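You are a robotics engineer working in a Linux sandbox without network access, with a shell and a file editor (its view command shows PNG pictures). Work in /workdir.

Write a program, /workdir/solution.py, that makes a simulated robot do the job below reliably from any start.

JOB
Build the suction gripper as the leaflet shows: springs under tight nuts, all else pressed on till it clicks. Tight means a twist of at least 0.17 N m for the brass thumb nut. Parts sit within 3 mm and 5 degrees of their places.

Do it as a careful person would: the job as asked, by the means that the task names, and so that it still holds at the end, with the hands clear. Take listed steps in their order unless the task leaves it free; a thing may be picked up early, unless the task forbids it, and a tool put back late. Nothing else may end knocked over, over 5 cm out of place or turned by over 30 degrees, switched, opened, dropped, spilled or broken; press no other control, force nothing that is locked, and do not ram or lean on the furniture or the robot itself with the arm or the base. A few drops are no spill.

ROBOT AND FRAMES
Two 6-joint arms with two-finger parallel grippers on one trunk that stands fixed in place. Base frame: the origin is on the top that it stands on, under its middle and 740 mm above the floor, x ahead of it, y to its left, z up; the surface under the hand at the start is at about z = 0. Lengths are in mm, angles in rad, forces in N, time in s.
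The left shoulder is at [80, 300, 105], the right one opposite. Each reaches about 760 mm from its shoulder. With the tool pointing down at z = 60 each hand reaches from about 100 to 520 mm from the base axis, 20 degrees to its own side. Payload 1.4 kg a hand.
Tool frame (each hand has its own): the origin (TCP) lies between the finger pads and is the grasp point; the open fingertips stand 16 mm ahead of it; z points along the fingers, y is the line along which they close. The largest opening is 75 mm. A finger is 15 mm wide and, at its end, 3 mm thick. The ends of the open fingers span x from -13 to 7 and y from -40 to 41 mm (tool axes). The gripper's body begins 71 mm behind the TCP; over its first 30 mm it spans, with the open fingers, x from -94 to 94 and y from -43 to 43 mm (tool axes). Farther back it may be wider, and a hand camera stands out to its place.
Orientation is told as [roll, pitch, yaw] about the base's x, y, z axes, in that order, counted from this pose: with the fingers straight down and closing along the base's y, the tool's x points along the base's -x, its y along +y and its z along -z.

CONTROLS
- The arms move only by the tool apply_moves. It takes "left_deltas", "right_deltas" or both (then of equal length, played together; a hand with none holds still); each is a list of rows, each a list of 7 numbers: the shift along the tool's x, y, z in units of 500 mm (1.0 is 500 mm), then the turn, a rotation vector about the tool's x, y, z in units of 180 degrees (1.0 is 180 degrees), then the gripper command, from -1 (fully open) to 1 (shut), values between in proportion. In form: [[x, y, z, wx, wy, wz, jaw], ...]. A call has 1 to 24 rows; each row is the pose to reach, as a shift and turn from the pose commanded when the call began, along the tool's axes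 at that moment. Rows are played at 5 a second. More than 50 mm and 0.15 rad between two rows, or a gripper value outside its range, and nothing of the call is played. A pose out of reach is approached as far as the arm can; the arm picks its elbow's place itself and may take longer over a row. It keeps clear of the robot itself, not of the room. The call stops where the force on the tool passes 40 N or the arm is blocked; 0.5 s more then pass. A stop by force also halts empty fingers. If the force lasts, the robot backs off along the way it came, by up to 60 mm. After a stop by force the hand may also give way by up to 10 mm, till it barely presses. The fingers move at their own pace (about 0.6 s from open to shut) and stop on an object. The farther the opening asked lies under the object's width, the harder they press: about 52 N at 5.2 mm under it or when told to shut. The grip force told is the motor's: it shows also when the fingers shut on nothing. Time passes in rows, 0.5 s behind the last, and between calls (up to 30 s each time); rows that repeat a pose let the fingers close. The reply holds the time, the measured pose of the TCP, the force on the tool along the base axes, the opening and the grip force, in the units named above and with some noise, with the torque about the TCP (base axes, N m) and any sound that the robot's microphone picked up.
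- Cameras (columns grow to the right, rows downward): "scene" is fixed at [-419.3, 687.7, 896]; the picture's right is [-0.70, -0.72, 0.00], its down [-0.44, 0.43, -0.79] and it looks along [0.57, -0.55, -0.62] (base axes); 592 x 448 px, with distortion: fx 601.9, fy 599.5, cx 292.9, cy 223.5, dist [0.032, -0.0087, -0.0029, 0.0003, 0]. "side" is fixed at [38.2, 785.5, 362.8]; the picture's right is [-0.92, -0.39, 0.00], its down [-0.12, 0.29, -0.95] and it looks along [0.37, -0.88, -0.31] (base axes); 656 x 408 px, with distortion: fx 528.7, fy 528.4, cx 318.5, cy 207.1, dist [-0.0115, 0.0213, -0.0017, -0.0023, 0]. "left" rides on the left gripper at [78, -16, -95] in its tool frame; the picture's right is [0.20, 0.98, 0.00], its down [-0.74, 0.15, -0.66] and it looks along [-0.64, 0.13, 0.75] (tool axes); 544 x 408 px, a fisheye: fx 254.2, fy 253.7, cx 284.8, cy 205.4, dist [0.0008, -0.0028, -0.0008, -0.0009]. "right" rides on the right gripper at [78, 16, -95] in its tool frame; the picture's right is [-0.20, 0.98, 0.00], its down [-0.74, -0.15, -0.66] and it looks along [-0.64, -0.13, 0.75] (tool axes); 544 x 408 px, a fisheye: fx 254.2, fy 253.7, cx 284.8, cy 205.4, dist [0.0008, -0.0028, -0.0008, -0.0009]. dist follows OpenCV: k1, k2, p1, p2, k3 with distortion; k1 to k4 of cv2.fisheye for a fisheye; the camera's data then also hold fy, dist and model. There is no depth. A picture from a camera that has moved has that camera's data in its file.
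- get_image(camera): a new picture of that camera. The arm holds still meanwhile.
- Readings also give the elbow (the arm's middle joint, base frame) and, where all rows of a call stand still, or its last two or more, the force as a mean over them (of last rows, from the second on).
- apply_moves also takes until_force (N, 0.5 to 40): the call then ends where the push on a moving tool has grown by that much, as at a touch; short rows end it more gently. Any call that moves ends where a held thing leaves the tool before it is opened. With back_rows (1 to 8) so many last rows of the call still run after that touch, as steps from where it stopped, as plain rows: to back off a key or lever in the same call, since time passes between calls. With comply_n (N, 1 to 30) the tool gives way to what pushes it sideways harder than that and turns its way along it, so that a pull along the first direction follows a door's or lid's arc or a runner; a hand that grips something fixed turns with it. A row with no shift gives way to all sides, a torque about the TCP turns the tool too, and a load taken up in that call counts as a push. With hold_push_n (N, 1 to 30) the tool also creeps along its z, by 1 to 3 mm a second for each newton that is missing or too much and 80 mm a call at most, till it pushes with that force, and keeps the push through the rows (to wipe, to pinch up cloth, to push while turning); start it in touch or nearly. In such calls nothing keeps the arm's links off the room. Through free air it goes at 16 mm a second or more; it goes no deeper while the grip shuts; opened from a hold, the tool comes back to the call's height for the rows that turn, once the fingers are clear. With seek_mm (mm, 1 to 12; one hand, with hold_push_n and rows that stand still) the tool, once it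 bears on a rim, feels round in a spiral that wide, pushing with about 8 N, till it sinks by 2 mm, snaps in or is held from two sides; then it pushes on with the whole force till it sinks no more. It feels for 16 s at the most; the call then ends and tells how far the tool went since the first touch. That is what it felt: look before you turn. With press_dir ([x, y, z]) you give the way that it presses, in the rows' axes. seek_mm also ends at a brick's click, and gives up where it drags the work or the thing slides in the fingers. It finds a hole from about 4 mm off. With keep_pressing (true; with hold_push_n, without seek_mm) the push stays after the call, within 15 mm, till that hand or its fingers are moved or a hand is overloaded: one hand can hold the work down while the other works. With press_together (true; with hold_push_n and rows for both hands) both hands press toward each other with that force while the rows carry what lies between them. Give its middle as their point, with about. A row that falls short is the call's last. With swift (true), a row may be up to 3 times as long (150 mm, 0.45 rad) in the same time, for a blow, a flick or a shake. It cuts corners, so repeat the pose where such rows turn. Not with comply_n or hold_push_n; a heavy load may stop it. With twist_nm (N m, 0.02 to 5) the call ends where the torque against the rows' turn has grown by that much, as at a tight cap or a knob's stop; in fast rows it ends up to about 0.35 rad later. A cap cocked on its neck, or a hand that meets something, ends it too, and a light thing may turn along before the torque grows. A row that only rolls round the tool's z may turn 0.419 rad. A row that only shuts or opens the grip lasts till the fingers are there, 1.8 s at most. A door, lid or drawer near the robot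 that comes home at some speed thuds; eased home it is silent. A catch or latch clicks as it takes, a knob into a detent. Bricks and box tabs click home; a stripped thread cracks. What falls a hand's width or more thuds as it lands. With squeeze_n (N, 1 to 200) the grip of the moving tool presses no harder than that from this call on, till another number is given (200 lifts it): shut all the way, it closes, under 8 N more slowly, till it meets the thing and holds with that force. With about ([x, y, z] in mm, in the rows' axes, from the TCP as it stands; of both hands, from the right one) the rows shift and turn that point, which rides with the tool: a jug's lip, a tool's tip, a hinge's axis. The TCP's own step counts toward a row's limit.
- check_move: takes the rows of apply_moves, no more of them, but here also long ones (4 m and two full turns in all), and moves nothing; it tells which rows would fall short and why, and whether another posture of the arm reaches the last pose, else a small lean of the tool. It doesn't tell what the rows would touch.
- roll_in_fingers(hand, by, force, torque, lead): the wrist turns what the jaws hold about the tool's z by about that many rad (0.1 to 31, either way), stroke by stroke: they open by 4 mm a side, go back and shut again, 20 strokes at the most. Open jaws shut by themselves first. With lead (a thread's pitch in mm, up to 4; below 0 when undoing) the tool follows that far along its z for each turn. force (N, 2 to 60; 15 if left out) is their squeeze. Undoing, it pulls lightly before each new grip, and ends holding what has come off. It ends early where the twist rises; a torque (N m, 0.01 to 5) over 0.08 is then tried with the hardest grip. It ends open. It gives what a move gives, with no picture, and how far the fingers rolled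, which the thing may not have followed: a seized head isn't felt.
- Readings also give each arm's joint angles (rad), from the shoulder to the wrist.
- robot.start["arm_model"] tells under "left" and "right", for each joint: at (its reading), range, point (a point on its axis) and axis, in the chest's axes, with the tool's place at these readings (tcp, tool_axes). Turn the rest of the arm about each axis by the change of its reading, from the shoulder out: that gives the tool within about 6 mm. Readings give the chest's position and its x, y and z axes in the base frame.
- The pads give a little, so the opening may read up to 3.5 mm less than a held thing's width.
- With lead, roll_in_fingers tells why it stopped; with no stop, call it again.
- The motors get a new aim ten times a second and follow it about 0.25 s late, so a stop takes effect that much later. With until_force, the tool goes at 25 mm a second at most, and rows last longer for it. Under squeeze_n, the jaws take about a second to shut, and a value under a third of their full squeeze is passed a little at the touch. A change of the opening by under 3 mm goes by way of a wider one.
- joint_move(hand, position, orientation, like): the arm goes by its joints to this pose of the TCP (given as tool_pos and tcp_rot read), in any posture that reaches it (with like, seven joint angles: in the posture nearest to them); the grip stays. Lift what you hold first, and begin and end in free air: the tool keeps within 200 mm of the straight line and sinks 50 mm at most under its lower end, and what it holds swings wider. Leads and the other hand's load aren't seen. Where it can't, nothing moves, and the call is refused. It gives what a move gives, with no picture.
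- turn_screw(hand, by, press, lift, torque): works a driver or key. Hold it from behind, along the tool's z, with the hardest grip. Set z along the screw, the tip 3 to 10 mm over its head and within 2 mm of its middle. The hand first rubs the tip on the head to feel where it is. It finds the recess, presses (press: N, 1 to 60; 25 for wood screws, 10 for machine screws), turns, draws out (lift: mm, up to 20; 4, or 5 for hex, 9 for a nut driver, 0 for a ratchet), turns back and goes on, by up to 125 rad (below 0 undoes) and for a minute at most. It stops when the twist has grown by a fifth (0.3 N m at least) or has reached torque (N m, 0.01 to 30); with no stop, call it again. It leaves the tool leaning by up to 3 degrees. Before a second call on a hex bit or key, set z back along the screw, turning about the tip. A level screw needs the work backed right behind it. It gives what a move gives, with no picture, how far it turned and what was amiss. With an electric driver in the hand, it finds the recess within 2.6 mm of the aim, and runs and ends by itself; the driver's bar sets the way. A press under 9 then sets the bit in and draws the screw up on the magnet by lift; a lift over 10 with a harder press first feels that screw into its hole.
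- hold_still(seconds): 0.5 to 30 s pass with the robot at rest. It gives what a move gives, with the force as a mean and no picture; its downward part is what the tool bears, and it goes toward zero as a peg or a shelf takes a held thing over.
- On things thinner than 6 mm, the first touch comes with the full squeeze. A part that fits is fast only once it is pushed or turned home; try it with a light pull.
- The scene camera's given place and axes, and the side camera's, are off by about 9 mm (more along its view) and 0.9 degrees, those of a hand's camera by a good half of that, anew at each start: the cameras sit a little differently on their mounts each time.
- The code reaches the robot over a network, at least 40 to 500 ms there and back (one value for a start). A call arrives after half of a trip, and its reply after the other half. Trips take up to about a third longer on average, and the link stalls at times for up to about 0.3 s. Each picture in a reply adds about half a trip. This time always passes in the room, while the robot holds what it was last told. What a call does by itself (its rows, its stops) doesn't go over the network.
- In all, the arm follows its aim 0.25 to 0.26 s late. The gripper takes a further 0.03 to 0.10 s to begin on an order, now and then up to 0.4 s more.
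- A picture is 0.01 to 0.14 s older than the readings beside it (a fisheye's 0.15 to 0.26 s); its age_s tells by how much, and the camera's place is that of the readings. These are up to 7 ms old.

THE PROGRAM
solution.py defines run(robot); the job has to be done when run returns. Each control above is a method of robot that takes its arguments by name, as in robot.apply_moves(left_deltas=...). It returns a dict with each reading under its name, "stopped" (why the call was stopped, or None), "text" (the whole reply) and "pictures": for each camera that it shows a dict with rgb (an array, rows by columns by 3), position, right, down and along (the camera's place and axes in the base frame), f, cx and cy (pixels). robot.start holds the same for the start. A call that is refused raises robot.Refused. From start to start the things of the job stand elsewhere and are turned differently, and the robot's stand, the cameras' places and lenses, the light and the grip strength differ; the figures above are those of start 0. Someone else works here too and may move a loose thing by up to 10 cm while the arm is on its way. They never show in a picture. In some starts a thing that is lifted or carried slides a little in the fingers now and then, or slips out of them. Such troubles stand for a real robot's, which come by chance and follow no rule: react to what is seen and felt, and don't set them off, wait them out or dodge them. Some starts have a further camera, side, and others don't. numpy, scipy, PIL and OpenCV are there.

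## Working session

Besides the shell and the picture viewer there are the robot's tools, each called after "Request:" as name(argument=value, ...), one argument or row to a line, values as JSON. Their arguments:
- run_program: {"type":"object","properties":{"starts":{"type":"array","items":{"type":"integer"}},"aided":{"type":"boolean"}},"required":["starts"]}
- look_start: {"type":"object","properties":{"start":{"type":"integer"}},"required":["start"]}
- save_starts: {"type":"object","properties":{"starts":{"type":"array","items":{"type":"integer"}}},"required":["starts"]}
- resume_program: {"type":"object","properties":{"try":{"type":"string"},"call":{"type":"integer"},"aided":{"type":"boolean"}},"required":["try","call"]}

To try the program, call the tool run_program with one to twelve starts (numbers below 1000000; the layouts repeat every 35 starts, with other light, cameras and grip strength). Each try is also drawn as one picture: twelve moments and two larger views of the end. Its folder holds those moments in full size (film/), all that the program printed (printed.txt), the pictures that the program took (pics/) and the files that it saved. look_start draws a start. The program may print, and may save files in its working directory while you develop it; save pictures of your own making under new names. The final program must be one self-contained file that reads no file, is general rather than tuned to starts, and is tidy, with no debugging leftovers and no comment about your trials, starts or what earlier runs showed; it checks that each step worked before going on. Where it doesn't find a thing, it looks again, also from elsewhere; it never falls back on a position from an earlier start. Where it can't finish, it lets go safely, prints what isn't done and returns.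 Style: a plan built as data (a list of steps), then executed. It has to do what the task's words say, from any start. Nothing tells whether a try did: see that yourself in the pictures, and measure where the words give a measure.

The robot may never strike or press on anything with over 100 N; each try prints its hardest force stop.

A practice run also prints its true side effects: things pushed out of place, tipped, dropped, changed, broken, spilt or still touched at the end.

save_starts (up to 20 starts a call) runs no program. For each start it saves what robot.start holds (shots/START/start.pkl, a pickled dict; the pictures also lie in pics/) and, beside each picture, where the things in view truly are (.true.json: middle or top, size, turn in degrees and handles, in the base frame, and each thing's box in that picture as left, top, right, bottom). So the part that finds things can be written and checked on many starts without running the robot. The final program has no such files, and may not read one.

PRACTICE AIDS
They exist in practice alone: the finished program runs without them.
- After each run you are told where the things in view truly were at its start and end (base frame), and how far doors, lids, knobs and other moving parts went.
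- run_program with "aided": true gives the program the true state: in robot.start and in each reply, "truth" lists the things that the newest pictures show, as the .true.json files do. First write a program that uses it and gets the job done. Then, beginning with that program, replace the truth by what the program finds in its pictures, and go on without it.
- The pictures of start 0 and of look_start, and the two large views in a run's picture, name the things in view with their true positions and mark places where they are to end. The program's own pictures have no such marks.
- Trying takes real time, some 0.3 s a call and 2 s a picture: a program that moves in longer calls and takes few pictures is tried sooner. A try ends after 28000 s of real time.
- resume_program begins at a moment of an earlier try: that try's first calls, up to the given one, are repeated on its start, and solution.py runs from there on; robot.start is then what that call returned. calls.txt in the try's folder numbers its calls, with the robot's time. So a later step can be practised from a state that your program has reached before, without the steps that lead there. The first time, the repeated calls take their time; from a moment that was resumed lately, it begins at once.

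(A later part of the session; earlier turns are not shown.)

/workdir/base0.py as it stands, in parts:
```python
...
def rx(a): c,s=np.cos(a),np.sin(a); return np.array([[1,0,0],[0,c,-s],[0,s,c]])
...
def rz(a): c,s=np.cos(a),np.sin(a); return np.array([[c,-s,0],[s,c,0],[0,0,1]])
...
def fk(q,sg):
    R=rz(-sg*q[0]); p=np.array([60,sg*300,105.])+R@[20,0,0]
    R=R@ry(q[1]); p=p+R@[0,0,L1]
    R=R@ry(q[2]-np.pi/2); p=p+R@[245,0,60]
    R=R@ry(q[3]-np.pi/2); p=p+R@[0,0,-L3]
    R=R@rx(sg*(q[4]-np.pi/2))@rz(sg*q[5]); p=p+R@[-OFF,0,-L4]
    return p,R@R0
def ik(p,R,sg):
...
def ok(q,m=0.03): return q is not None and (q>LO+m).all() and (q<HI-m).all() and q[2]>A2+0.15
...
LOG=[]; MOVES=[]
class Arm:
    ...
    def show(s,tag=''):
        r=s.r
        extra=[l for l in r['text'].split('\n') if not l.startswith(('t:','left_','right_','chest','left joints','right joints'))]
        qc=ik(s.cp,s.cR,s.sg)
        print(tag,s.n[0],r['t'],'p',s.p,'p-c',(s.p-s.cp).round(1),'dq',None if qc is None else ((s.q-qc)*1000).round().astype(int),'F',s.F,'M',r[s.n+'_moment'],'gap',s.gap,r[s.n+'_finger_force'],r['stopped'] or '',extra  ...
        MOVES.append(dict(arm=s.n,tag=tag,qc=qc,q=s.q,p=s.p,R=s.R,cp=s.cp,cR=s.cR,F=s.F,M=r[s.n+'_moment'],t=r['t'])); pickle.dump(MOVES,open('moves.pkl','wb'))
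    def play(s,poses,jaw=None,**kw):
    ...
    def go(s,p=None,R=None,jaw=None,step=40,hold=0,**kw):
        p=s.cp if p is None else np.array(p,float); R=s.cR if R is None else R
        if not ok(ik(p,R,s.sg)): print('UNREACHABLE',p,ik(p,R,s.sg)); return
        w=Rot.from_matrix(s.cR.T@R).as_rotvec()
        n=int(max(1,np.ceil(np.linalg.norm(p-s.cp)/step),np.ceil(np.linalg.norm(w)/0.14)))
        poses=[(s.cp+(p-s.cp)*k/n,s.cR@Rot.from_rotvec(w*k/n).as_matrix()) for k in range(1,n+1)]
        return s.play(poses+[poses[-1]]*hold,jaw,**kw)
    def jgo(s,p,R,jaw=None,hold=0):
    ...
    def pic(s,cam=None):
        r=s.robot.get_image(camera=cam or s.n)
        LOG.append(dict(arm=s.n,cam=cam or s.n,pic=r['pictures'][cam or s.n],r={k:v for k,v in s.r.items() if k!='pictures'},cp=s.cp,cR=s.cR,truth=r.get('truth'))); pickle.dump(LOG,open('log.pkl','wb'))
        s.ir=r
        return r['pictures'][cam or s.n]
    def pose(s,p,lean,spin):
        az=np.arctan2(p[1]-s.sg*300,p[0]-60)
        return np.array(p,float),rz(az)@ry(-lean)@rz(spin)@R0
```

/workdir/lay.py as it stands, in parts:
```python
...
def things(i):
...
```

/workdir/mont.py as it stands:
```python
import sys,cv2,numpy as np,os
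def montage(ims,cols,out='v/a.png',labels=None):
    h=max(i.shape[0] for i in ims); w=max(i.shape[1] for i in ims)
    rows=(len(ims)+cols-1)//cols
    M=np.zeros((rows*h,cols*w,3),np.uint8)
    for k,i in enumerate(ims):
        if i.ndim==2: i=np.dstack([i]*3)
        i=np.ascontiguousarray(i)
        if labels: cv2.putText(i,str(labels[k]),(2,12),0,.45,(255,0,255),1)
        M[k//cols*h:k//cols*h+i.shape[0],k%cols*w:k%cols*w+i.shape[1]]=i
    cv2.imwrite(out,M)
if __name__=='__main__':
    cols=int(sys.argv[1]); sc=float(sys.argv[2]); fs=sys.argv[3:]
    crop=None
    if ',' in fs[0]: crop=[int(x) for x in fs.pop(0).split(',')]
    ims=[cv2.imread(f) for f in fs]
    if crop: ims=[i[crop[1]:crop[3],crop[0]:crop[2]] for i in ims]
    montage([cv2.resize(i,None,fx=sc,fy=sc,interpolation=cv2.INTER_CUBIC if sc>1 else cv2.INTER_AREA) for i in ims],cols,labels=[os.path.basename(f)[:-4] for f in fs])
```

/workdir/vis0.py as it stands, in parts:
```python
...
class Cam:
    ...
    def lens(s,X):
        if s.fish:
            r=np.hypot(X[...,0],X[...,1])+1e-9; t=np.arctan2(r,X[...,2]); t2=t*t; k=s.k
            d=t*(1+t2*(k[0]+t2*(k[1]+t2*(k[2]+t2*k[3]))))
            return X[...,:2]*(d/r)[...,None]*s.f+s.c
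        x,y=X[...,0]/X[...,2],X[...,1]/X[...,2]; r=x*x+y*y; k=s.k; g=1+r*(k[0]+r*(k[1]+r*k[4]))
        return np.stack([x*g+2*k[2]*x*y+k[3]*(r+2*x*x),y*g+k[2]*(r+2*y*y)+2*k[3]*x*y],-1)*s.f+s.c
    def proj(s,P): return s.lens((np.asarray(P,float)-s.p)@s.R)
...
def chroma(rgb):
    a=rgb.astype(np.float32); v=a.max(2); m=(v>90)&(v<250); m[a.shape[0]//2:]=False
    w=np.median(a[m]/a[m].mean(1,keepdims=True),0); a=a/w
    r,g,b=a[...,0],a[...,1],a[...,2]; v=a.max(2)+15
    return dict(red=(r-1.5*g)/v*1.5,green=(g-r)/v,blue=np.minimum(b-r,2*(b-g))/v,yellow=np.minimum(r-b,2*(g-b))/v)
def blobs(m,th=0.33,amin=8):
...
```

```bash
cd /workdir; cat > t1.py <<'E'
from vis0 import *
import lay
from scipy.optimize import least_squares
np.set_printoptions(precision=1,suppress=True,linewidth=200)
log=[e for e in pickle.load(open('runs/005_start0/log.pkl','rb')) if e['cam']=='right']
log=log[5:16]+log[:1]+log[4:5]+[e for e in pickle.load(open('runs/004_start0/log.pkl','rb')) if e['cam']=='left'][6:9]
cams=[Cam(e['pic']) for e in log]
B=[{k:blobs(m) for k,m in chroma(c.rgb).items()} for c in cams]
L=np.array([(352,-14,40),(350,-80,40),(297,-40,40),(406,-42,40),(298,-130,90),(300,50,90),(400,48,90),(392,-135,90)],float)
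col=['blue']+['yellow']*7
T=[t for t in lay.things(0) if t['name'] in('blanking cap','brass thumb nut','silencer')]
F=np.array([t['centre'] for t in T]); col+=['red' if 'cap' in t['name'] else 'yellow' for t in T]
n=len(cams)
def unpack(x):
    return np.vstack([L+x[:24].reshape(8,3),F]),x[24:].reshape(n,6)
def pr(c,d,P): return c.lens((P-c.p-d[:3])@(Rot.from_rotvec(d[3:]/57.3).as_matrix()@c.R))
x=np.zeros(24+6*n)
for gate in(25,15,10,6,3,2):
    P,D=unpack(x); obs=[]
    for i,c in enumerate(cams):
        uv=pr(c,D[i],P); js=[];us=[]
        for j in range(len(P)):
            b=B[i][col[j]]
            if len(b)==0: continue
            d=np.linalg.norm(b[:,:2]-uv[j],axis=1); k=d.argmin()
            if d[k]<gate: js.append(j); us.append(b[k,:2])
        obs.append((js,np.array(us).reshape(-1,2)))
    def res(x):
        P,D=unpack(x)
        return np.concatenate([(pr(c,D[i],P[obs[i][0]])-obs[i][1]).ravel() for i,c in enumerate(cams)]+[(D/[30,30,30,10,10,10]).ravel()])
    r=least_squares(res,x,loss='cauchy',f_scale=gate/5); x=r.x
    print(gate,[len(o[0]) for o in obs],np.median(abs(r.fun)))
P,D=unpack(x); print(P[:8]); 
for d,c,e in zip(D,cams,log): print(d,c.R.T@d[:3],c.R.T@d[3:],np.array(e['r'][e['arm']+'_joint angles']))
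c=P[4:8].mean(0); ay=(P[5]+P[6]-P[4]-P[7]); yaw=np.arctan2(-ay[0],ay[1]); print(c,np.degrees(yaw)); c[2]=0
print((P[:8]-c)@rz(yaw))
for c,d in zip(cams,D): c.p=c.p+d[:3]; c.R=Rot.from_rotvec(d[3:]/57.3).as_matrix()@c.R
pickle.dump(cams,open('cams0.pkl','wb'))
E
python3 t1.py
```

```text
25 [13, 13, 12, 14, 9, 11, 8, 8, 8, 10, 10, 10, 11, 7, 6, 7] 0.23682356116417616
15 [13, 13, 12, 14, 9, 11, 9, 11, 13, 10, 11, 10, 11, 10, 9, 9] 0.2045836219869699
10 [13, 13, 12, 14, 9, 10, 9, 11, 13, 10, 11, 10, 11, 10, 9, 9] 0.17701633431574137
6 [13, 13, 12, 14, 8, 9, 9, 11, 13, 10, 11, 10, 10, 10, 9, 9] 0.15000281449034958
3 [13, 13, 12, 14, 8, 9, 8, 11, 13, 10, 11, 10, 10, 10, 9, 7] 0.13096688484584185
2 [13, 13, 12, 14, 7, 9, 8, 10, 10, 10, 11, 9, 10, 10, 9, 6] 0.11479501931961522
[[ 340.3  -25.1   53.3]
 [ 340.   -87.2   54.7]
 [ 290.3  -49.3   54. ]
 [ 390.2  -49.4   53.7]
 [ 295.3 -134.3   97.4]
 [ 295.3   35.8   97.3]
 [ 385.1   35.7   97. ]
 [ 385.  -134.4   97.8]]
[ 0.2 -8.1 -1.1 -1.6  0.7  2. ] [-8.1  0.9  0.7] [ 0.8  0.3 -2.5] [0.7 0.3 0.  1.2 1.4 1.5 0.6]
[ 0.9 -6.8  1.  -1.2  0.9  1.3] [-6.6  2.2  0.2] [ 0.8 -0.1 -1.8] [0.7 0.4 0.  1.2 1.5 1.6 0.6]
[-1.2 -7.1  2.7 -1.3  1.4  1.7] [-7.2  1.7 -2.1] [ 1.2 -0.1 -2.3] [0.7 0.4 0.  1.3 1.4 1.6 0.6]
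[ 2.1 -7.6 -0.6 -1.3  0.6  1.5] [-7.5  1.6  2. ] [ 0.6 -0.  -2. ] [0.8 0.6 0.  1.1 1.4 1.6 0.6]
[-1.8 -6.4  3.5 -1.   1.8  1.3] [-6.6  2.  -2.8] [ 1.5 -0.2 -1.9] [0.5 0.3 0.  1.5 1.3 1.6 0.5]
[ 3.9 -8.6  2.8 -0.9  1.2  0.8] [-9.4  2.  -2.1] [ 1.5  0.2 -0.9] [0.6 0.4 0.  1.4 1.3 1.6 0. ]
[ 7.9 -7.8  2.2 -1.3  1.4  0.8] [-10.3  -1.7  -4.6] [ 1.7  1.1 -0. ] [ 0.7  0.4  0.   1.4  1.3  1.6 -0.7]
[10.6 -3.2 -0.7 -1.4  1.8  0.9] [-8.7 -5.6 -4.1] [0.7 2.3 0.8] [ 0.7  0.4  0.   1.4  1.3  1.6 -1.5]
[10.7 -0.5 -2.5 -1.9  1.4  0.8] [-6.5 -8.  -3.8] [0.2 2.3 0.9] [ 0.8  0.4  0.   1.4  1.3  1.6 -1.9]
[-4.2 -3.2 -1.3 -1.3  0.9  1.9] [-5.3 -1.1  0.6] [-0.3  0.1 -2.4] [0.6 0.5 0.  1.3 1.4 1.6 1.3]
[-3.3 -1.  -5.1 -1.9  1.1  1.9] [-3.3 -3.1  4.2] [-1.7  0.2 -2.3] [0.7 0.4 0.  1.3 1.4 1.6 1.9]
[-2.  -7.5  1.  -0.5  1.6  1.3] [-7.3 -0.1 -3. ] [ 1.7  0.7 -0.9] [0.3 0.3 0.  1.4 1.3 1.6 0. ]
[ 1.8 -8.2 -1.  -1.2  1.4  1.1] [-8.4 -0.6 -0.7] [ 1.8  0.5 -1.1] [0.5 0.4 0.  1.2 1.2 1.6 0. ]
[-7.3  2.9 -4.7 -2.3 -1.5  2.7] [-3.2 -6.7 -5.4] [-1.8  2.7 -2.1] [ 0.8  0.4  0.   1.2  1.   1.8 -0.2]
[-4.   4.  -4.  -2.3 -0.8  2.4] [-5.  -4.4 -1.9] [-1.   2.7 -1.8] [ 0.8  0.4  0.   1.4  1.   1.9 -0.9]
[-3.6  3.3 -2.3 -0.9 -1.7  0.5] [-0.4 -4.2 -3.5] [-1.7  1.1 -0.1] [ 0.7  0.2  0.   1.7  0.8  1.8 -0.3]
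[340.2 -49.3  97.4] -0.026498881691392917
[[  0.1  24.1  53.3]
 [ -0.2 -38.   54.7]
 [-49.9  -0.1  54. ]
 [ 50.   -0.1  53.7]
 [-44.9 -85.   97.4]
 [-44.9  85.1  97.3]
 [ 44.9  85.   97. ]
 [ 44.9 -85.1  97.8]]
```

```bash
cd /workdir; cat > t2.py <<'E'
from vis0 import *
from mont import montage
import lay
cams=pickle.load(open('cams0.pkl','rb'))
C=np.array([340.2,-49.3,0])
def rect(c,P,w,z0,z1,s=8):
    d=P[:2]-c.p[:2]; d/=np.linalg.norm(d); u=np.array([d[1],-d[0],0])
    a,z=np.meshgrid(np.arange(-w,w,1/s),np.arange(z1,z0,-1/s))
    X=np.array([P[0],P[1],0])+a[...,None]*u+z[...,None]*[0,0,1]
    uv=c.proj(X).astype(np.float32)
    im=cv2.remap(c.rgb[...,::-1],uv[...,0],uv[...,1],cv2.INTER_CUBIC)
    for zz in range(z0,z1,1):
        y=int((z1-zz)*s); cv2.line(im,(0,y),(12 if zz%5==0 else 4,y),(0,0,255))
        if zz%10==0: cv2.putText(im,str(zz),(14,y+4),0,.4,(0,0,255)); im[y:y+1,::4]=(0,0,255)
    for x in range(-w,w):
        cv2.line(im,(int((x+w)*s),0),(int((x+w)*s),12 if x%5==0 else 4),(0,0,255))
        if x%5==0: im[::8,int((x+w)*s)]=(255,0,0)
    el=np.degrees(np.arctan2(c.p[2]-(z0+z1)/2,np.linalg.norm(P[:2]-c.p[:2])))
    cv2.putText(im,'el %.0f'%el,(50,30),0,.5,(255,0,255))
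    return im
if __name__=='__main__':
  T={t['name']+str(i):np.array(t['centre']) for i,t in enumerate(lay.things(0))}
  ims=[rect(cams[15],C+[-45,85,0],14,40,110),rect(cams[15],C+[45,85,0],14,40,110),rect(cams[15],C+[50,0,0],14,40,110),rect(cams[15],C+[0,-38,0],14,40,110),rect(cams[3],C+[0,24,0],20,40,110),rect(cams[15],C+[0,24,0],20,40,110)]
  ims+=[rect(cams[15],np.array([468,-153,0.]),20,-15,55),rect(cams[3],np.array([413,-222,0.]),20,-10,60),rect(cams[15],np.array([338,86,0.]),20,-20,50),rect(cams[15],np.array([472,150,0.]),20,-20,50),rect(cams[3],np.array([364,246,0.]),20,-20,50),rect(cams[4],np.array([383,-380,0.]),20,-15,55)]
  montage(ims,6)
  ims=[]
  for i in(1,3,9):
    y,x=np.meshgrid(np.arange(130,-130,-.25),np.arange(90,-90,-.25)); uv=cams[i].proj(C+np.dstack([x,y,x*0+50])).astype(np.float32)
    im=cv2.remap(cams[i].rgb[...,::-1],uv[...,0],uv[...,1],cv2.INTER_CUBIC); im[::40,::4]=(0,0,255); im[::4,::40]=(0,0,255); ims.append(im[:,:])
  montage(ims[:2],1,'v/b.png')
E
python3 t2.py
```

```text
(no output)
```

View /workdir/v/a.png

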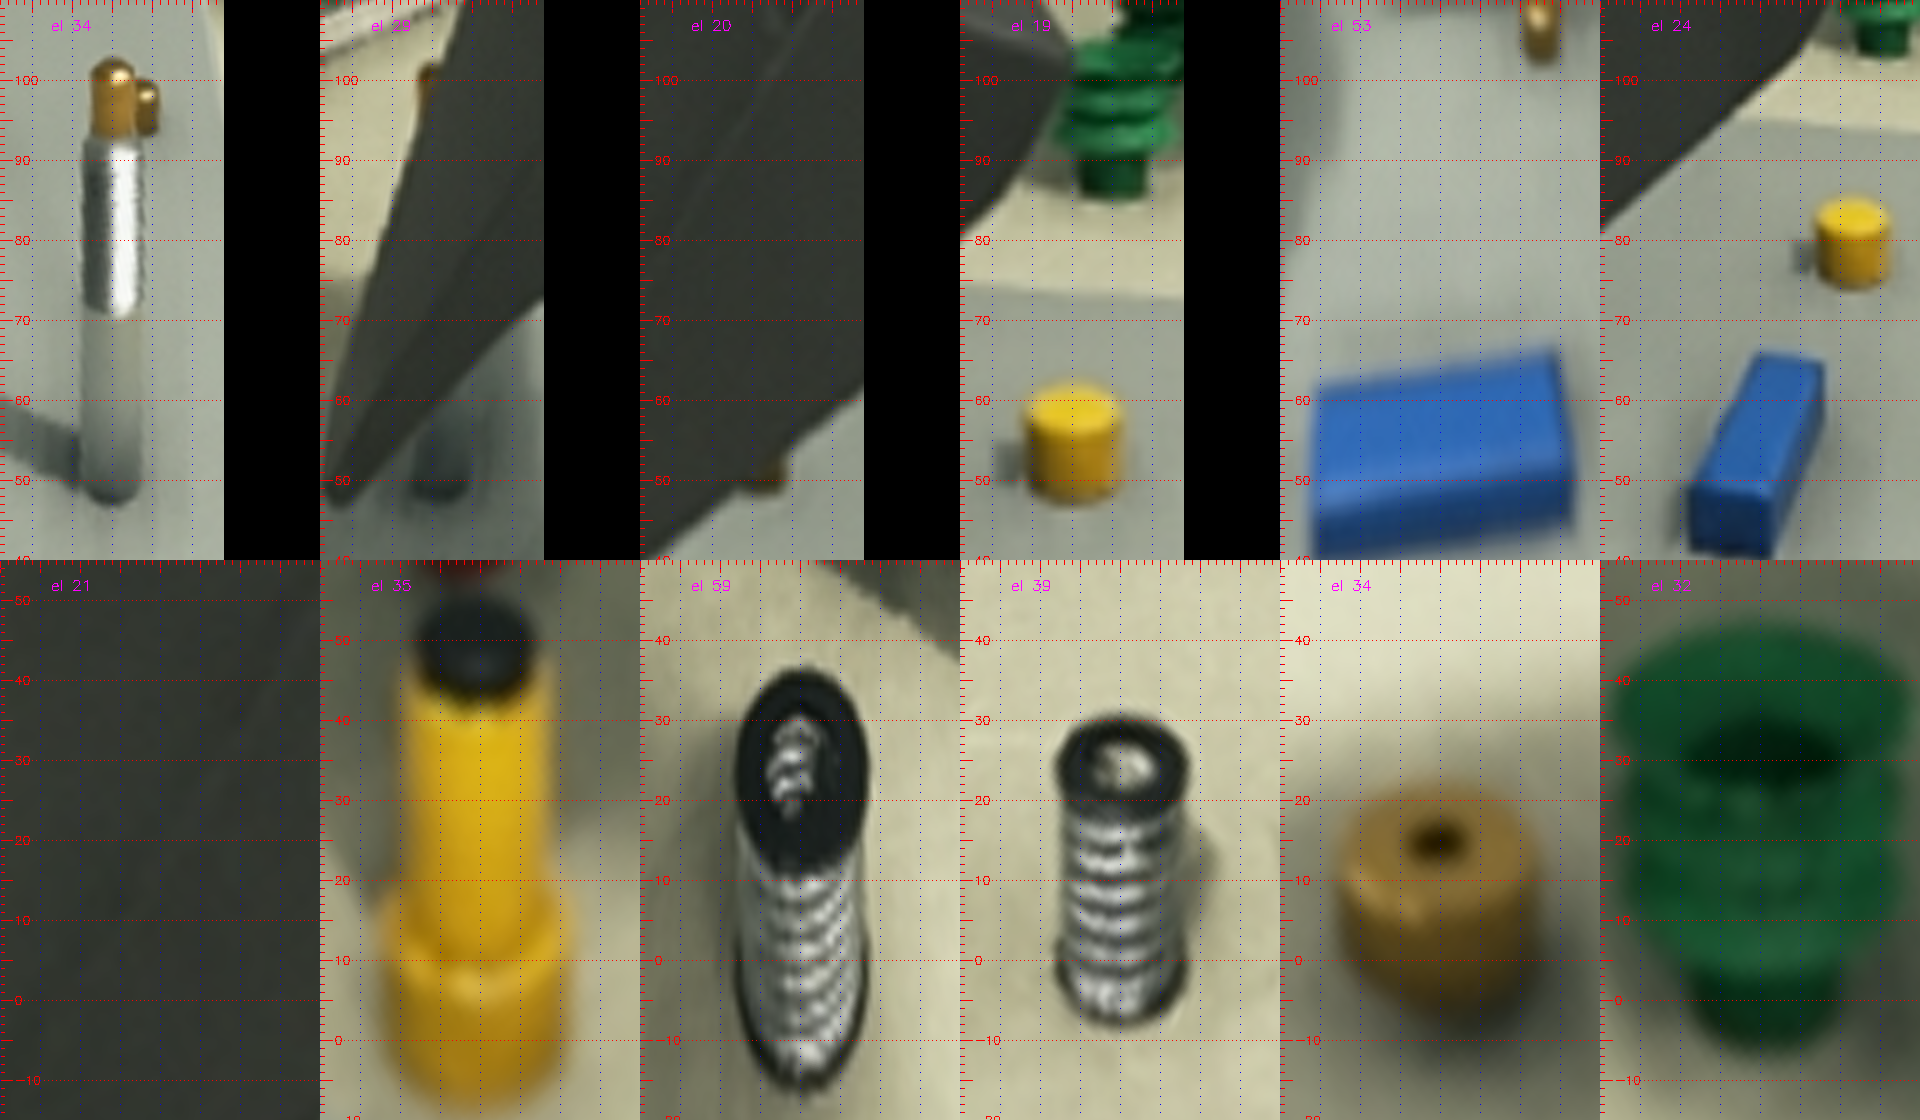

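View /workdir/v/b.png

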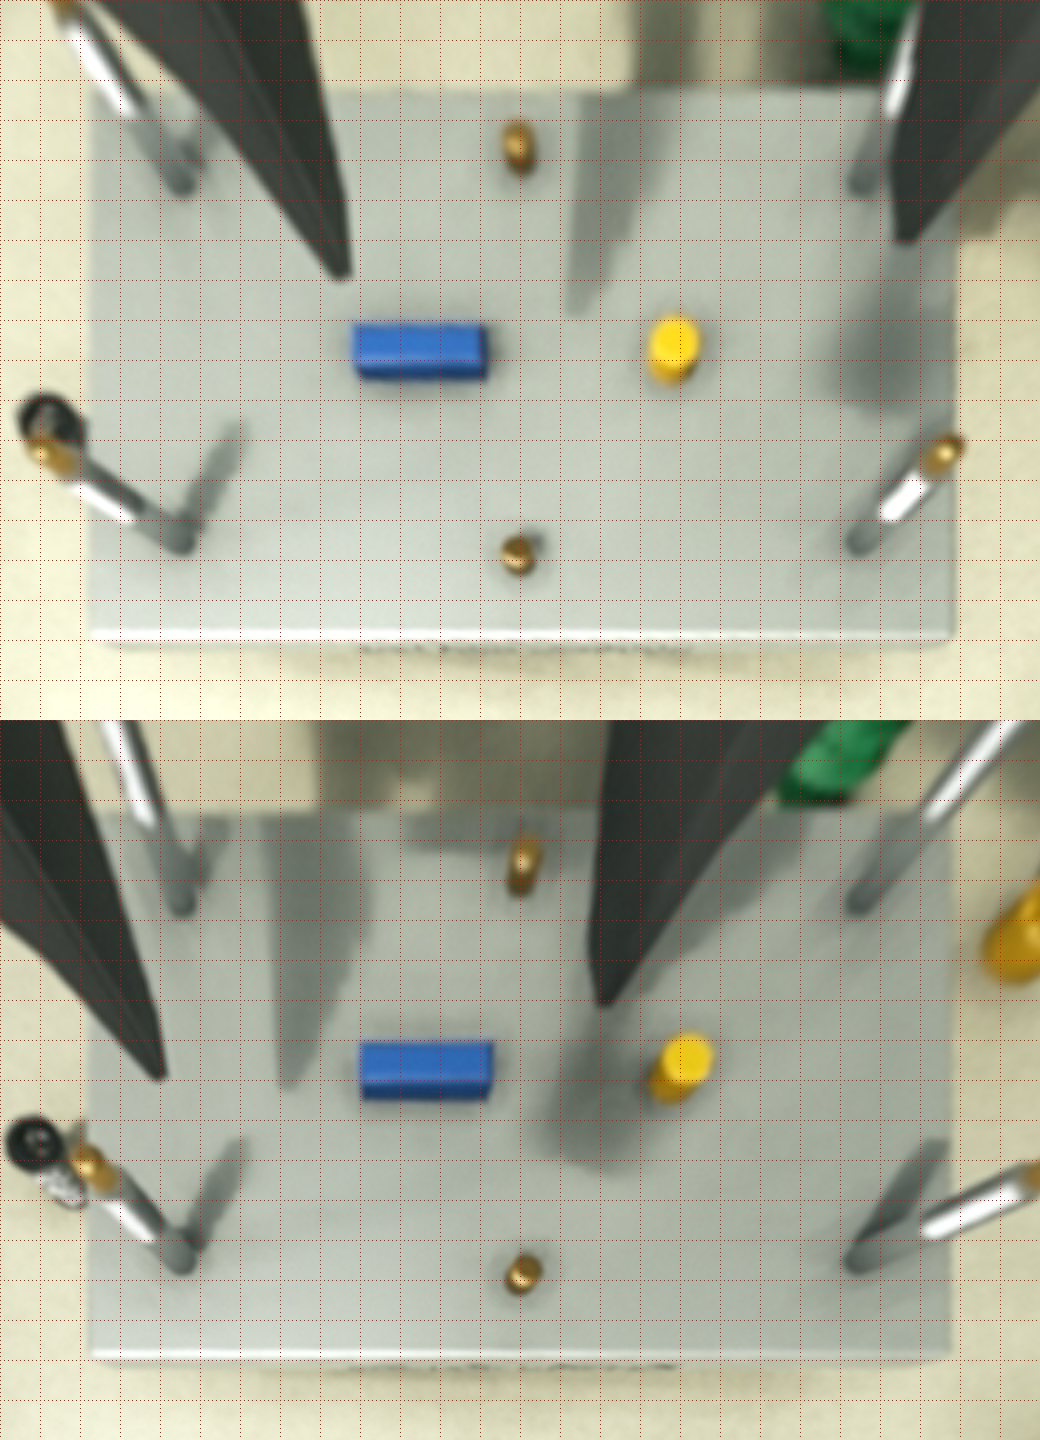

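```bash
cd /workdir; cat > t3.py <<'E'
from vis0 import *
from mont import montage
import lay,json
from scipy.optimize import least_squares
np.set_printoptions(precision=1,suppress=True,linewidth=200)
FE=np.array([(0,24,53.5),(0,12,53.5),(0,36,53.5),(0,-38,54.5),(-50,0,54),(50,0,54),(-45,-85,98),(-45,85,98),(45,85,98),(45,-85,98)],float)
ims=[];PL={}
for i in range(35):
    s=pickle.load(open(f'shots/{i}/start.pkl','rb')); tot=0
    G=np.stack(np.meshgrid(np.arange(150,500,2.),np.arange(-250,250,2.),indexing='ij'),-1); yaws=np.radians(np.arange(-40,41,2))
    for n in('side','scene'):
        c=Cam(s['pictures'][n]); T=[t for t in json.load(open(f'shots/{i}/pics/000_{n}.true.json'))['things'] if 'box' in t]
        P=np.array([t['centre'] for t in T]); U=np.array([[(t['box'][0]+t['box'][2])/2,(t['box'][1]+t['box'][3])/2] for t in T])
        d=least_squares(lambda d:np.r_[(c.lens((P-c.p-d[:3])@(Rot.from_rotvec(d[3:]/57.3).as_matrix()@c.R))-U).ravel(),d/[9,9,9,1,1,1]],np.zeros(6),loss='cauchy').x
        c.p+=d[:3]; c.R=Rot.from_rotvec(d[3:]/57.3).as_matrix()@c.R
        ch=chroma(c.rgb); sc=[]
        ch={k:np.clip(v-cv2.medianBlur(v,5)*(k=='yellow')*.5,0,.4) for k,v in ch.items()}
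        for y in yaws:
            t=0
            for k,f in enumerate(FE):
                uv=c.proj(np.dstack([G,G[...,0]*0])+rz(y)@f).astype(np.float32)
                t=t+cv2.remap(ch['blue' if k<3 else 'yellow'],uv[...,0],uv[...,1],1)
            sc.append(t)
        tot=tot+np.array(sc)
    a,b,e=np.unravel_index(tot.argmax(),tot.shape); st=np.r_[G[b,e],0]+FE[6:]@rz(yaws[a]).T
    PL[i]=(*G[b,e],yaws[a])
    print(i,G[b,e],np.degrees(yaws[a]).round(),tot.max().round(1),'L',np.hypot(st[:,0]-60,st[:,1]-300).round(),'R',np.hypot(st[:,0]-60,st[:,1]+300).round(),c.p,s['pictures']['side']['position'])
    y,x=np.meshgrid(np.arange(900,-900,-5.),np.arange(900,-150,-5.)); uv=c.proj(np.dstack([x,y,x*0])).astype(np.float32)
    ims.append(cv2.remap(c.rgb[...,::-1],uv[...,0],uv[...,1],1))
montage(ims,5,labels=range(35)); pickle.dump(PL,open('plates.pkl','wb'))
E
python3 t3.py
```

```text
0 [340. -48.] 0.0 6.5 L [493. 353. 418. 541.] R [288. 411. 468. 365.] [-417.3  689.   899. ] [ 38.2 785.5 362.8]
1 [340. -48.] 0.0 6.3 L [493. 353. 418. 541.] R [288. 411. 468. 365.] [ 29.4 384.7 961.8] [  171.  -1282.9   485.1]
2 [340. -48.] 0.0 4.6 L [493. 353. 418. 541.] R [288. 411. 468. 365.] [-232.3 -732.1 1192. ] [-55.6 824.1 396.2]
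3 [340.  50.] 0.0 7.0 L [409. 287. 364. 467.] R [354. 494. 543. 419.] [-276.  -497.4  771.2] [  45.2 1257.9  494.2]
4 [ 340. -248.] 0.0 5.9 L [675. 519. 566. 712.] R [237. 272. 353. 327.] [402.5 424.7 960. ] [-435.3  426.4  536.8]
5 [290.   2.] 0.0 3.6 L [425. 282. 348. 472.] R [285. 429. 475. 350.] [-236.2  593.3  756.2] [-256.5 -820.5  343.8]
6 [340.  50.] 0.0 6.2 L [409. 287. 364. 467.] R [354. 494. 543. 419.] [-119.5 -559.8  836.7] [  27.4 1281.2  424.7]
7 [ 290. -100.] 0.0 5.2 L [519. 365. 418. 558.] R [218. 340. 396. 298.] [ 550.7 -507.3  891.5] [-468.4  950.8  592.8]
8 [ 340. -248.] 0.0 6.2 L [675. 519. 566. 712.] R [237. 272. 353. 327.] [-167.8  161.9  944.3] [  257.7 -1182.9   356.9]
9 [342.  46.] 0.0 4.8 L [414. 291. 368. 471.] R [353. 492. 541. 418.] [ 674.3 -445.8  934.2] [-181.9  769.2  379.8]
10 [ 340. -148.] 0.0 5.5 L [583. 432. 487. 624.] R [244. 334. 402. 332.] [-237.1  321.8  835.1] [ -121.6 -1381.3   402.7]
11 [340. 152.] 0.0 4.2 L [331. 243. 331. 400.] R [436. 586. 628. 490.] [-183.3  668.3  736.5] [ 201.7 1354.4  581.2]
12 [340. -48.] 0.0 5.9 L [493. 353. 418. 541.] R [288. 411. 468. 365.] [ 47.1 541.7 938.6] [  63.6 1222.3  551.2]
13 [290. -48.] 0.0 6.9 L [471. 322. 381. 513.] R [249. 384. 435. 322.] [-68.8 437.9 934.5] [  -4.  -975.4  473.4]
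14 [292.   2.] 0.0 5.9 L [426. 283. 349. 473.] R [286. 430. 476. 352.] [-305.5 -609.8  780.4] [  90.5   92.3 1159. ]
15 [ 288. -100.] 0.0 5.1 L [518. 364. 417. 557.] R [216. 339. 395. 296.] [-258.7 -639.2  780.1] [ -50.7 -482.7 1400.8]
16 [340.  50.] 0.0 6.3 L [409. 287. 364. 467.] R [354. 494. 543. 419.] [-118.3 -471.2  939.6] [278.2 876.4 460.4]
17 [ 342. -100.] 0.0 3.7 L [540. 394. 454. 585.] R [263. 371. 434. 347.] [-270.2 -748.5  664.3] [  53.5 -238.3 1121.1]
18 [340.  50.] 0.0 6.6 L [409. 287. 364. 467.] R [354. 494. 543. 419.] [-142.4 -530.7  887.9] [ 176.6 1252.2  567.1]
19 [340.  50.] 0.0 3.4 L [409. 287. 364. 467.] R [354. 494. 543. 419.] [-129.6 -406.2  922.1] [696.5 785.9 566.2]
20 [340.  50.] 0.0 6.5 L [409. 287. 364. 467.] R [354. 494. 543. 419.] [-326.5 -604.1 1091.6] [-28.2 850.2 354.5]
21 [340.  50.] 0.0 4.4 L [409. 287. 364. 467.] R [354. 494. 543. 419.] [ 166.4 -522.2  945.2] [-560.1  964.2  575. ]
22 [290.   2.] 0.0 4.3 L [425. 282. 348. 472.] R [285. 429. 475. 350.] [-247.3  572.5  784. ] [-193.8 -845.4  552.5]
23 [ 340. -148.] 0.0 6.1 L [583. 432. 487. 624.] R [244. 334. 402. 332.] [-162.8  237.2  990.8] [-199.  -986.8  484.9]
24 [ 340. -148.] 0.0 6.1 L [583. 432. 487. 624.] R [244. 334. 402. 332.] [-461.9  636.2  948.8] [-242.8 -917.8  523.6]
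25 [ 340. -148.] 0.0 6.1 L [583. 432. 487. 624.] R [244. 334. 402. 332.] [-84.1 365.9 824.2] [ -466.6 -1035.8   461.4]
26 [340.  50.] 0.0 6.1 L [409. 287. 364. 467.] R [354. 494. 543. 419.] [-128.  -484.3  661.7] [-104.2  823.4  398.9]
27 [ 340. -248.] 0.0 6.1 L [675. 519. 566. 712.] R [237. 272. 353. 327.] [391.9 465.4 900.5] [ -305.9 -1289.5   514. ]
28 [342. -50.] 0.0 5.7 L [495. 356. 421. 544.] R [289. 410. 468. 366.] [-117.   458.4  949.4] [-531.8  970.1  516.3]
29 [ 340. -148.] 0.0 6.5 L [583. 432. 487. 624.] R [244. 334. 402. 332.] [-38.3 434.  798.5] [ -26.2 -910.4  354.6]
30 [340. -98.] 0.0 6.8 L [537. 391. 451. 582.] R [263. 371. 434. 345.] [-273.6  422.7  700.6] [  130.4 -1316.9   498.4]
31 [290. 100.] 0.0 6.1 L [340. 218. 298. 396.] R [365. 519. 558. 418.] [ -69.4 -479.1  910.2] [ 35.  885.1 562. ]
32 [342. -48.] 0.0 6.5 L [494. 354. 420. 543.] R [290. 412. 470. 367.] [670.  465.8 825.8] [ -13.8 -898.4  449.3]
33 [340. -50.] 0.0 5.0 L [494. 354. 419. 543.] R [287. 409. 467. 364.] [-285.  -684.   708.2] [ -24.4  -84.8 1078. ]
34 [ 340. -150.] 0.0 6.2 L [584. 434. 489. 626.] R [244. 332. 401. 331.] [   6.9  -70.2 1373.4] [ -27.1 -885.8  335.3]
```

View /workdir/v/a.png

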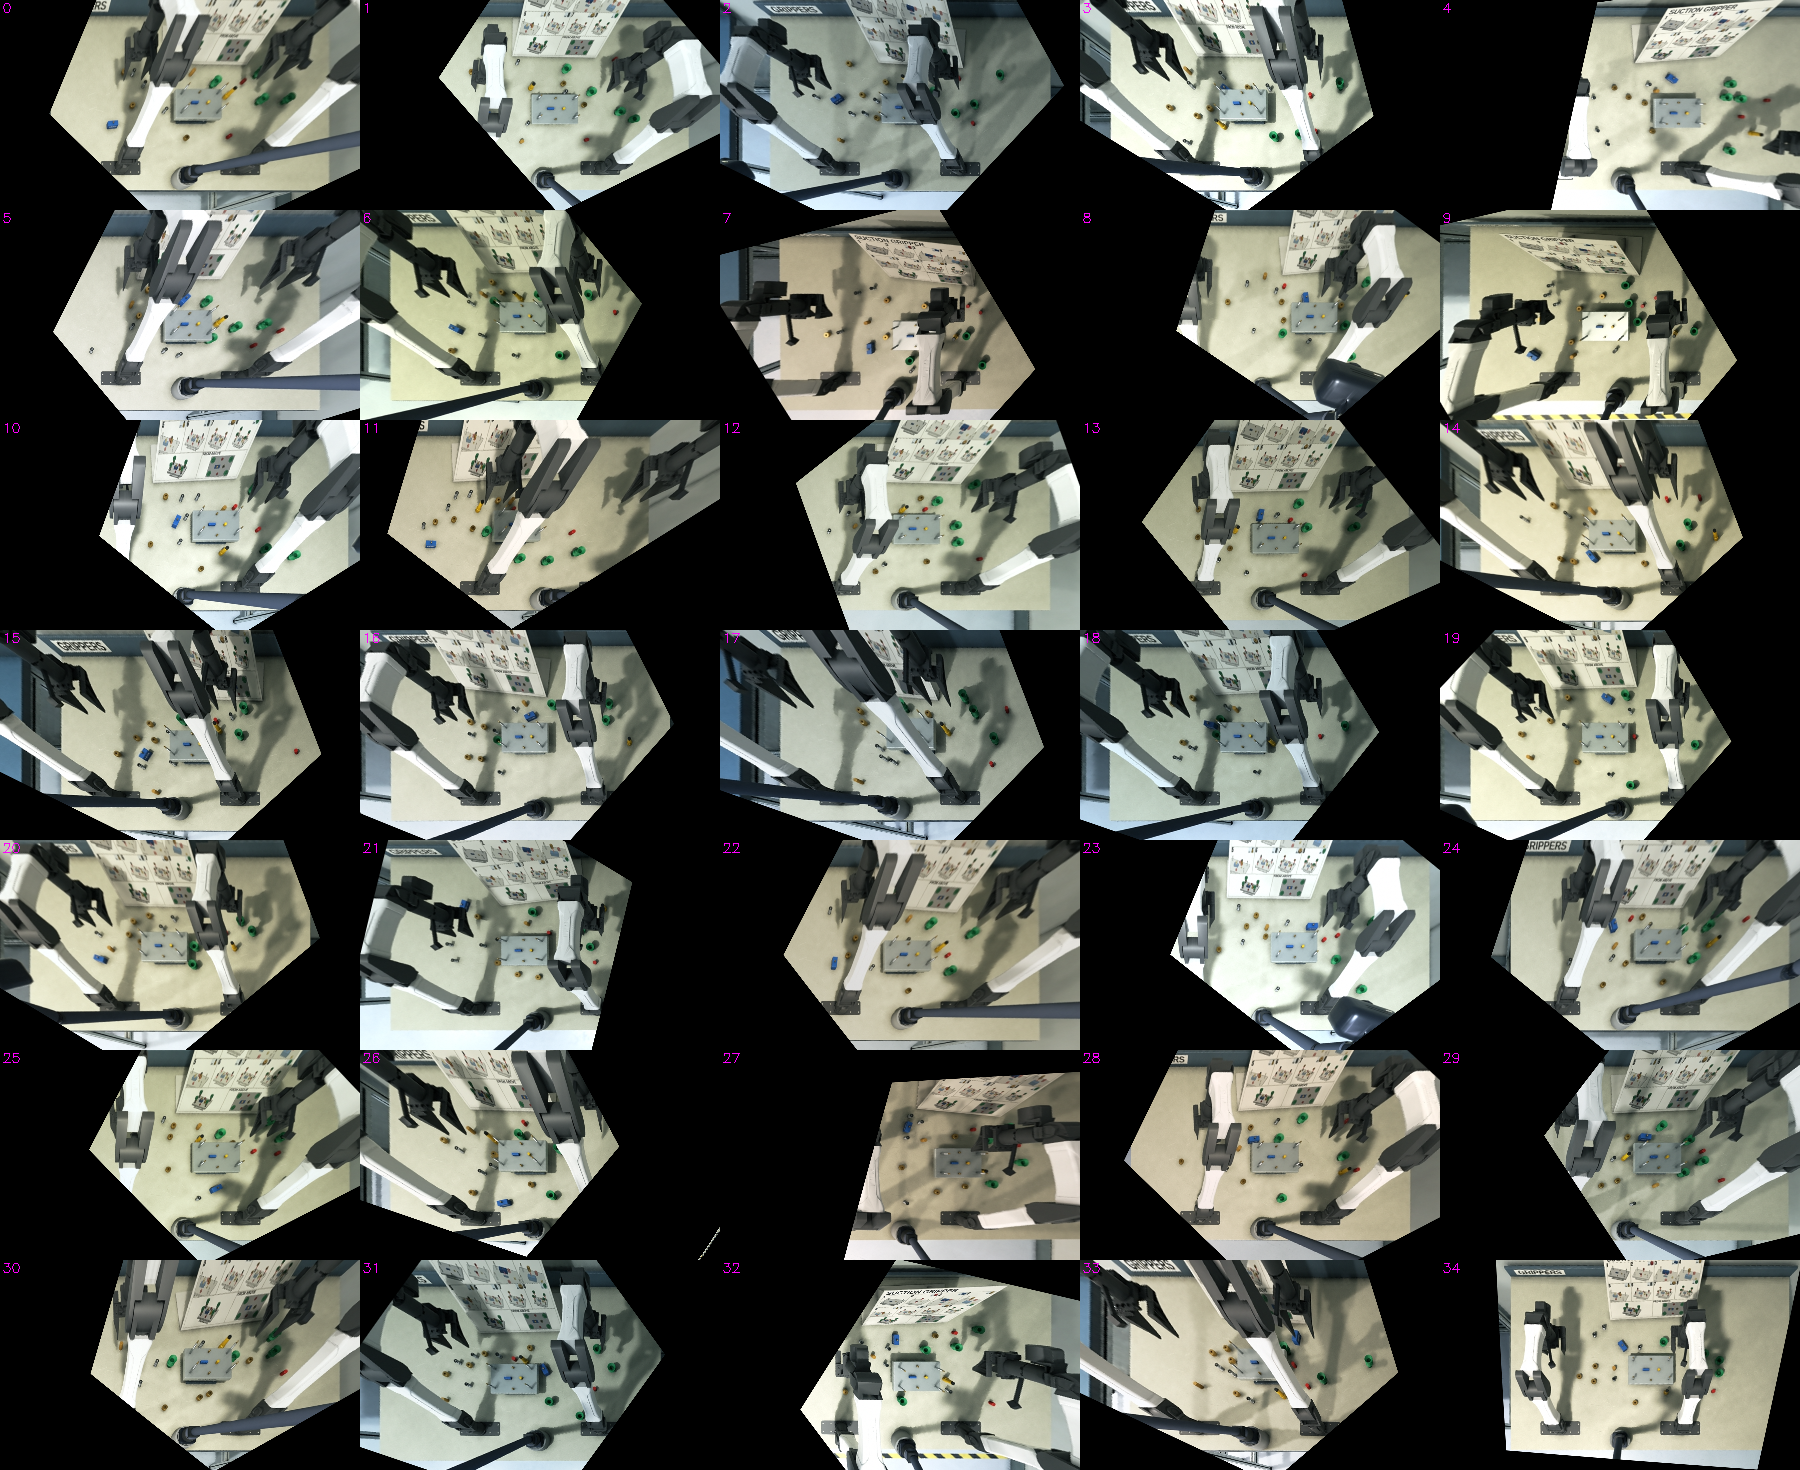

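```bash
cd /workdir; python3 - <<'E'
import pickle,lay
PL=pickle.load(open('plates.pkl','rb'))
d={}
for i in range(35):
    t=[t for t in lay.things(i) if 'ejec' in t['name']][0]
    d[(int(t['centre'][0]),int(t['centre'][1]))]=(int(round((PL[i][0]-40)/50)*50+40),int(round(PL[i][1]/50)*50))
open('devplates.py','w').write('PLATES='+repr(d)+'''
def devplate(truth):
    c=[t for t in truth if 'ejec' in t['name']][0]['centre']
    return PLATES[min(PLATES,key=lambda k:abs(k[0]-c[0])+abs(k[1]-c[1]))]
''')
E
sed -i "s/; pickle.dump(LOG,open('log.pkl','wb'))//; s/; pickle.dump(MOVES,open('moves.pkl','wb'))//" base0.py
cat >> base0.py <<'E'
def run(robot):
    try: main(robot)
    finally:
        pickle.dump(LOG,open('log.pkl','wb')); pickle.dump(MOVES,open('moves.pkl','wb'))
E
cat base0.py devplates.py > solution.py; cat >> solution.py <<'E'
def main(robot):
    import sys; out=sys.stdout; sys.stdout=open('out.txt','w')
    C=np.array(devplate(robot.start['truth']),float); rng=np.random.default_rng(int(robot.start['truth'][0]['centre'][0]))
    arms=[Arm(robot,'left'),Arm(robot,'right')]
    for A in arms: A.jgo(*A.pose([200,A.sg*520,170],.2,0))
    for A in arms:
        A.jgo(*A.pose([300,A.sg*450,90],-.3,0),hold=2)
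        for g in(75,50,36,24,16,0,75): A.go(jaw=1-g/37.5,hold=1); A.pic()
        A.jgo(*A.pose([300,A.sg*450,170],.2,0))
        n=0
        while n<36:
            p=np.r_[C+rng.uniform(-1,1,2)*([110,160] if n<26 else [200,450]),rng.uniform(150,200)]
            P=A.pose(p,rng.uniform(-.15,.5),rng.uniform(-1.9,1.9)); P=(P[0],P[1]@rx(rng.uniform(-.2,.2)))
            if not ok(ik(*P,A.sg),.06) or np.hypot(p[0]-60,p[1]-300*A.sg)<180: continue
            q0=ik(A.cp,A.cR,A.sg); q1=ik(*P,A.sg)
            if min(fk(q0+(q1-q0)*t,A.sg)[0][2] for t in np.linspace(0,1,10))<148: continue
            A.jgo(*P,hold=2); A.pic(); n+=1
            if n%6==0:
                for k in range(8):
                    q=ik(A.cp,A.cR,A.sg)+rng.normal(size=6)*[.01,.02,.02,.02,.015,.015]
                    if ok(q,.05): A.go(*fk(q,A.sg),hold=k%2)
                A.pic()
        A.jgo(*A.pose([200,A.sg*520,190],.3,0))
    sys.stdout.close(); sys.stdout=out
E
```

```text
(no output)
```

Request:
run_program(
  starts=[1,3,5,7],
  aided=true,
)

```text
start 1: the simulator could not run this start; take another

start 3: the simulator could not run this start; take another

start 5: the simulator could not run this start; take another

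start 7: the program ran to its end; ended at 501 s after 291 calls; force stops 0; side effects: none; picture: runs/006_start7/film.png
truly, at the start (base frame, mm): spring middle [106.0, -62.0, 13.0], turned -23.0 degrees; spring middle [491.0, 203.0, 13.0], turned -133.0 degrees; spring middle [298.0, 289.0, 13.0], turned 159.0 degrees; spring middle [513.0, 128.0, 13.0], turned -77.0 degrees; vacuum ejector middle [217.0, 140.0, 16.0], turned 2.0 degrees; silencer middle [344.0, 156.0, 13.0], turned 86.0 degrees; box probe middle [274.0, -279.0, 26.0], turned -116.0 degrees; blanking cap middle [393.0, -402.0, 9.0], turned 40.0 degrees; blanking cap middle [424.0, -340.0, 9.0], turned 93.0 degrees; brass thumb nut middle [425.0, -125.0, 8.0], turned 102.0 degrees; suction cup middle [92.0, -133.0, 19.0], turned 64.0 degrees; brass thumb nut middle [452.0, 61.0, 8.0], turned 28.0 degrees; suction cup middle [163.0, -61.0, 19.0], turned -65.0 degrees; brass thumb nut middle [271.0, 66.0, 8.0], turned 177.0 degrees; suction cup middle [140.0, -413.0, 19.0], turned 148.0 degrees; brass thumb nut middle [283.0, 355.0, 8.0], turned -64.0 degrees
truly, at the end (base frame, mm): spring middle [106.0, -62.0, 13.0], turned -23.0 degrees; spring middle [491.0, 203.0, 13.0], turned -133.0 degrees; spring middle [298.0, 289.0, 13.0], turned 159.0 degrees; spring middle [513.0, 128.0, 13.0], turned -77.0 degrees; vacuum ejector middle [217.0, 140.0, 16.0], turned 2.0 degrees; silencer middle [344.0, 156.0, 13.0], turned 86.0 degrees; box probe middle [274.0, -279.0, 26.0], turned -116.0 degrees; blanking cap middle [393.0, -402.0, 9.0], turned 40.0 degrees; blanking cap middle [424.0, -340.0, 9.0], turned 93.0 degrees; brass thumb nut middle [425.0, -125.0, 8.0], turned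 102.0 degrees; suction cup middle [92.0, -133.0, 19.0], turned 64.0 degrees; brass thumb nut middle [452.0, 61.0, 8.0], turned 28.0 degrees; suction cup middle [163.0, -61.0, 19.0], turned -65.0 degrees; brass thumb nut middle [271.0, 66.0, 8.0], turned 177.0 degrees; suction cup middle [140.0, -413.0, 19.0], turned 148.0 degrees; brass thumb nut middle [283.0, 355.0, 8.0], turned -64.0 degrees
```

```bash
cd /workdir; ls runs; grep -c "\['" runs/*/out.txt; df -h . | tail -1; du -sh runs/*
```

```text
003_start0
004_start0
005_start0
006_start1
006_start3
006_start5
006_start7
runs/006_start1/out.txt:0
runs/006_start3/out.txt:0
runs/006_start5/out.txt:0
runs/006_start7/out.txt:0
/dev/vda        252G  1.7G   80G   3% /
5.4M	runs/003_start0
18M	runs/004_start0
25M	runs/005_start0
5.3M	runs/006_start1
11M	runs/006_start3
26M	runs/006_start5
96M	runs/006_start7
```

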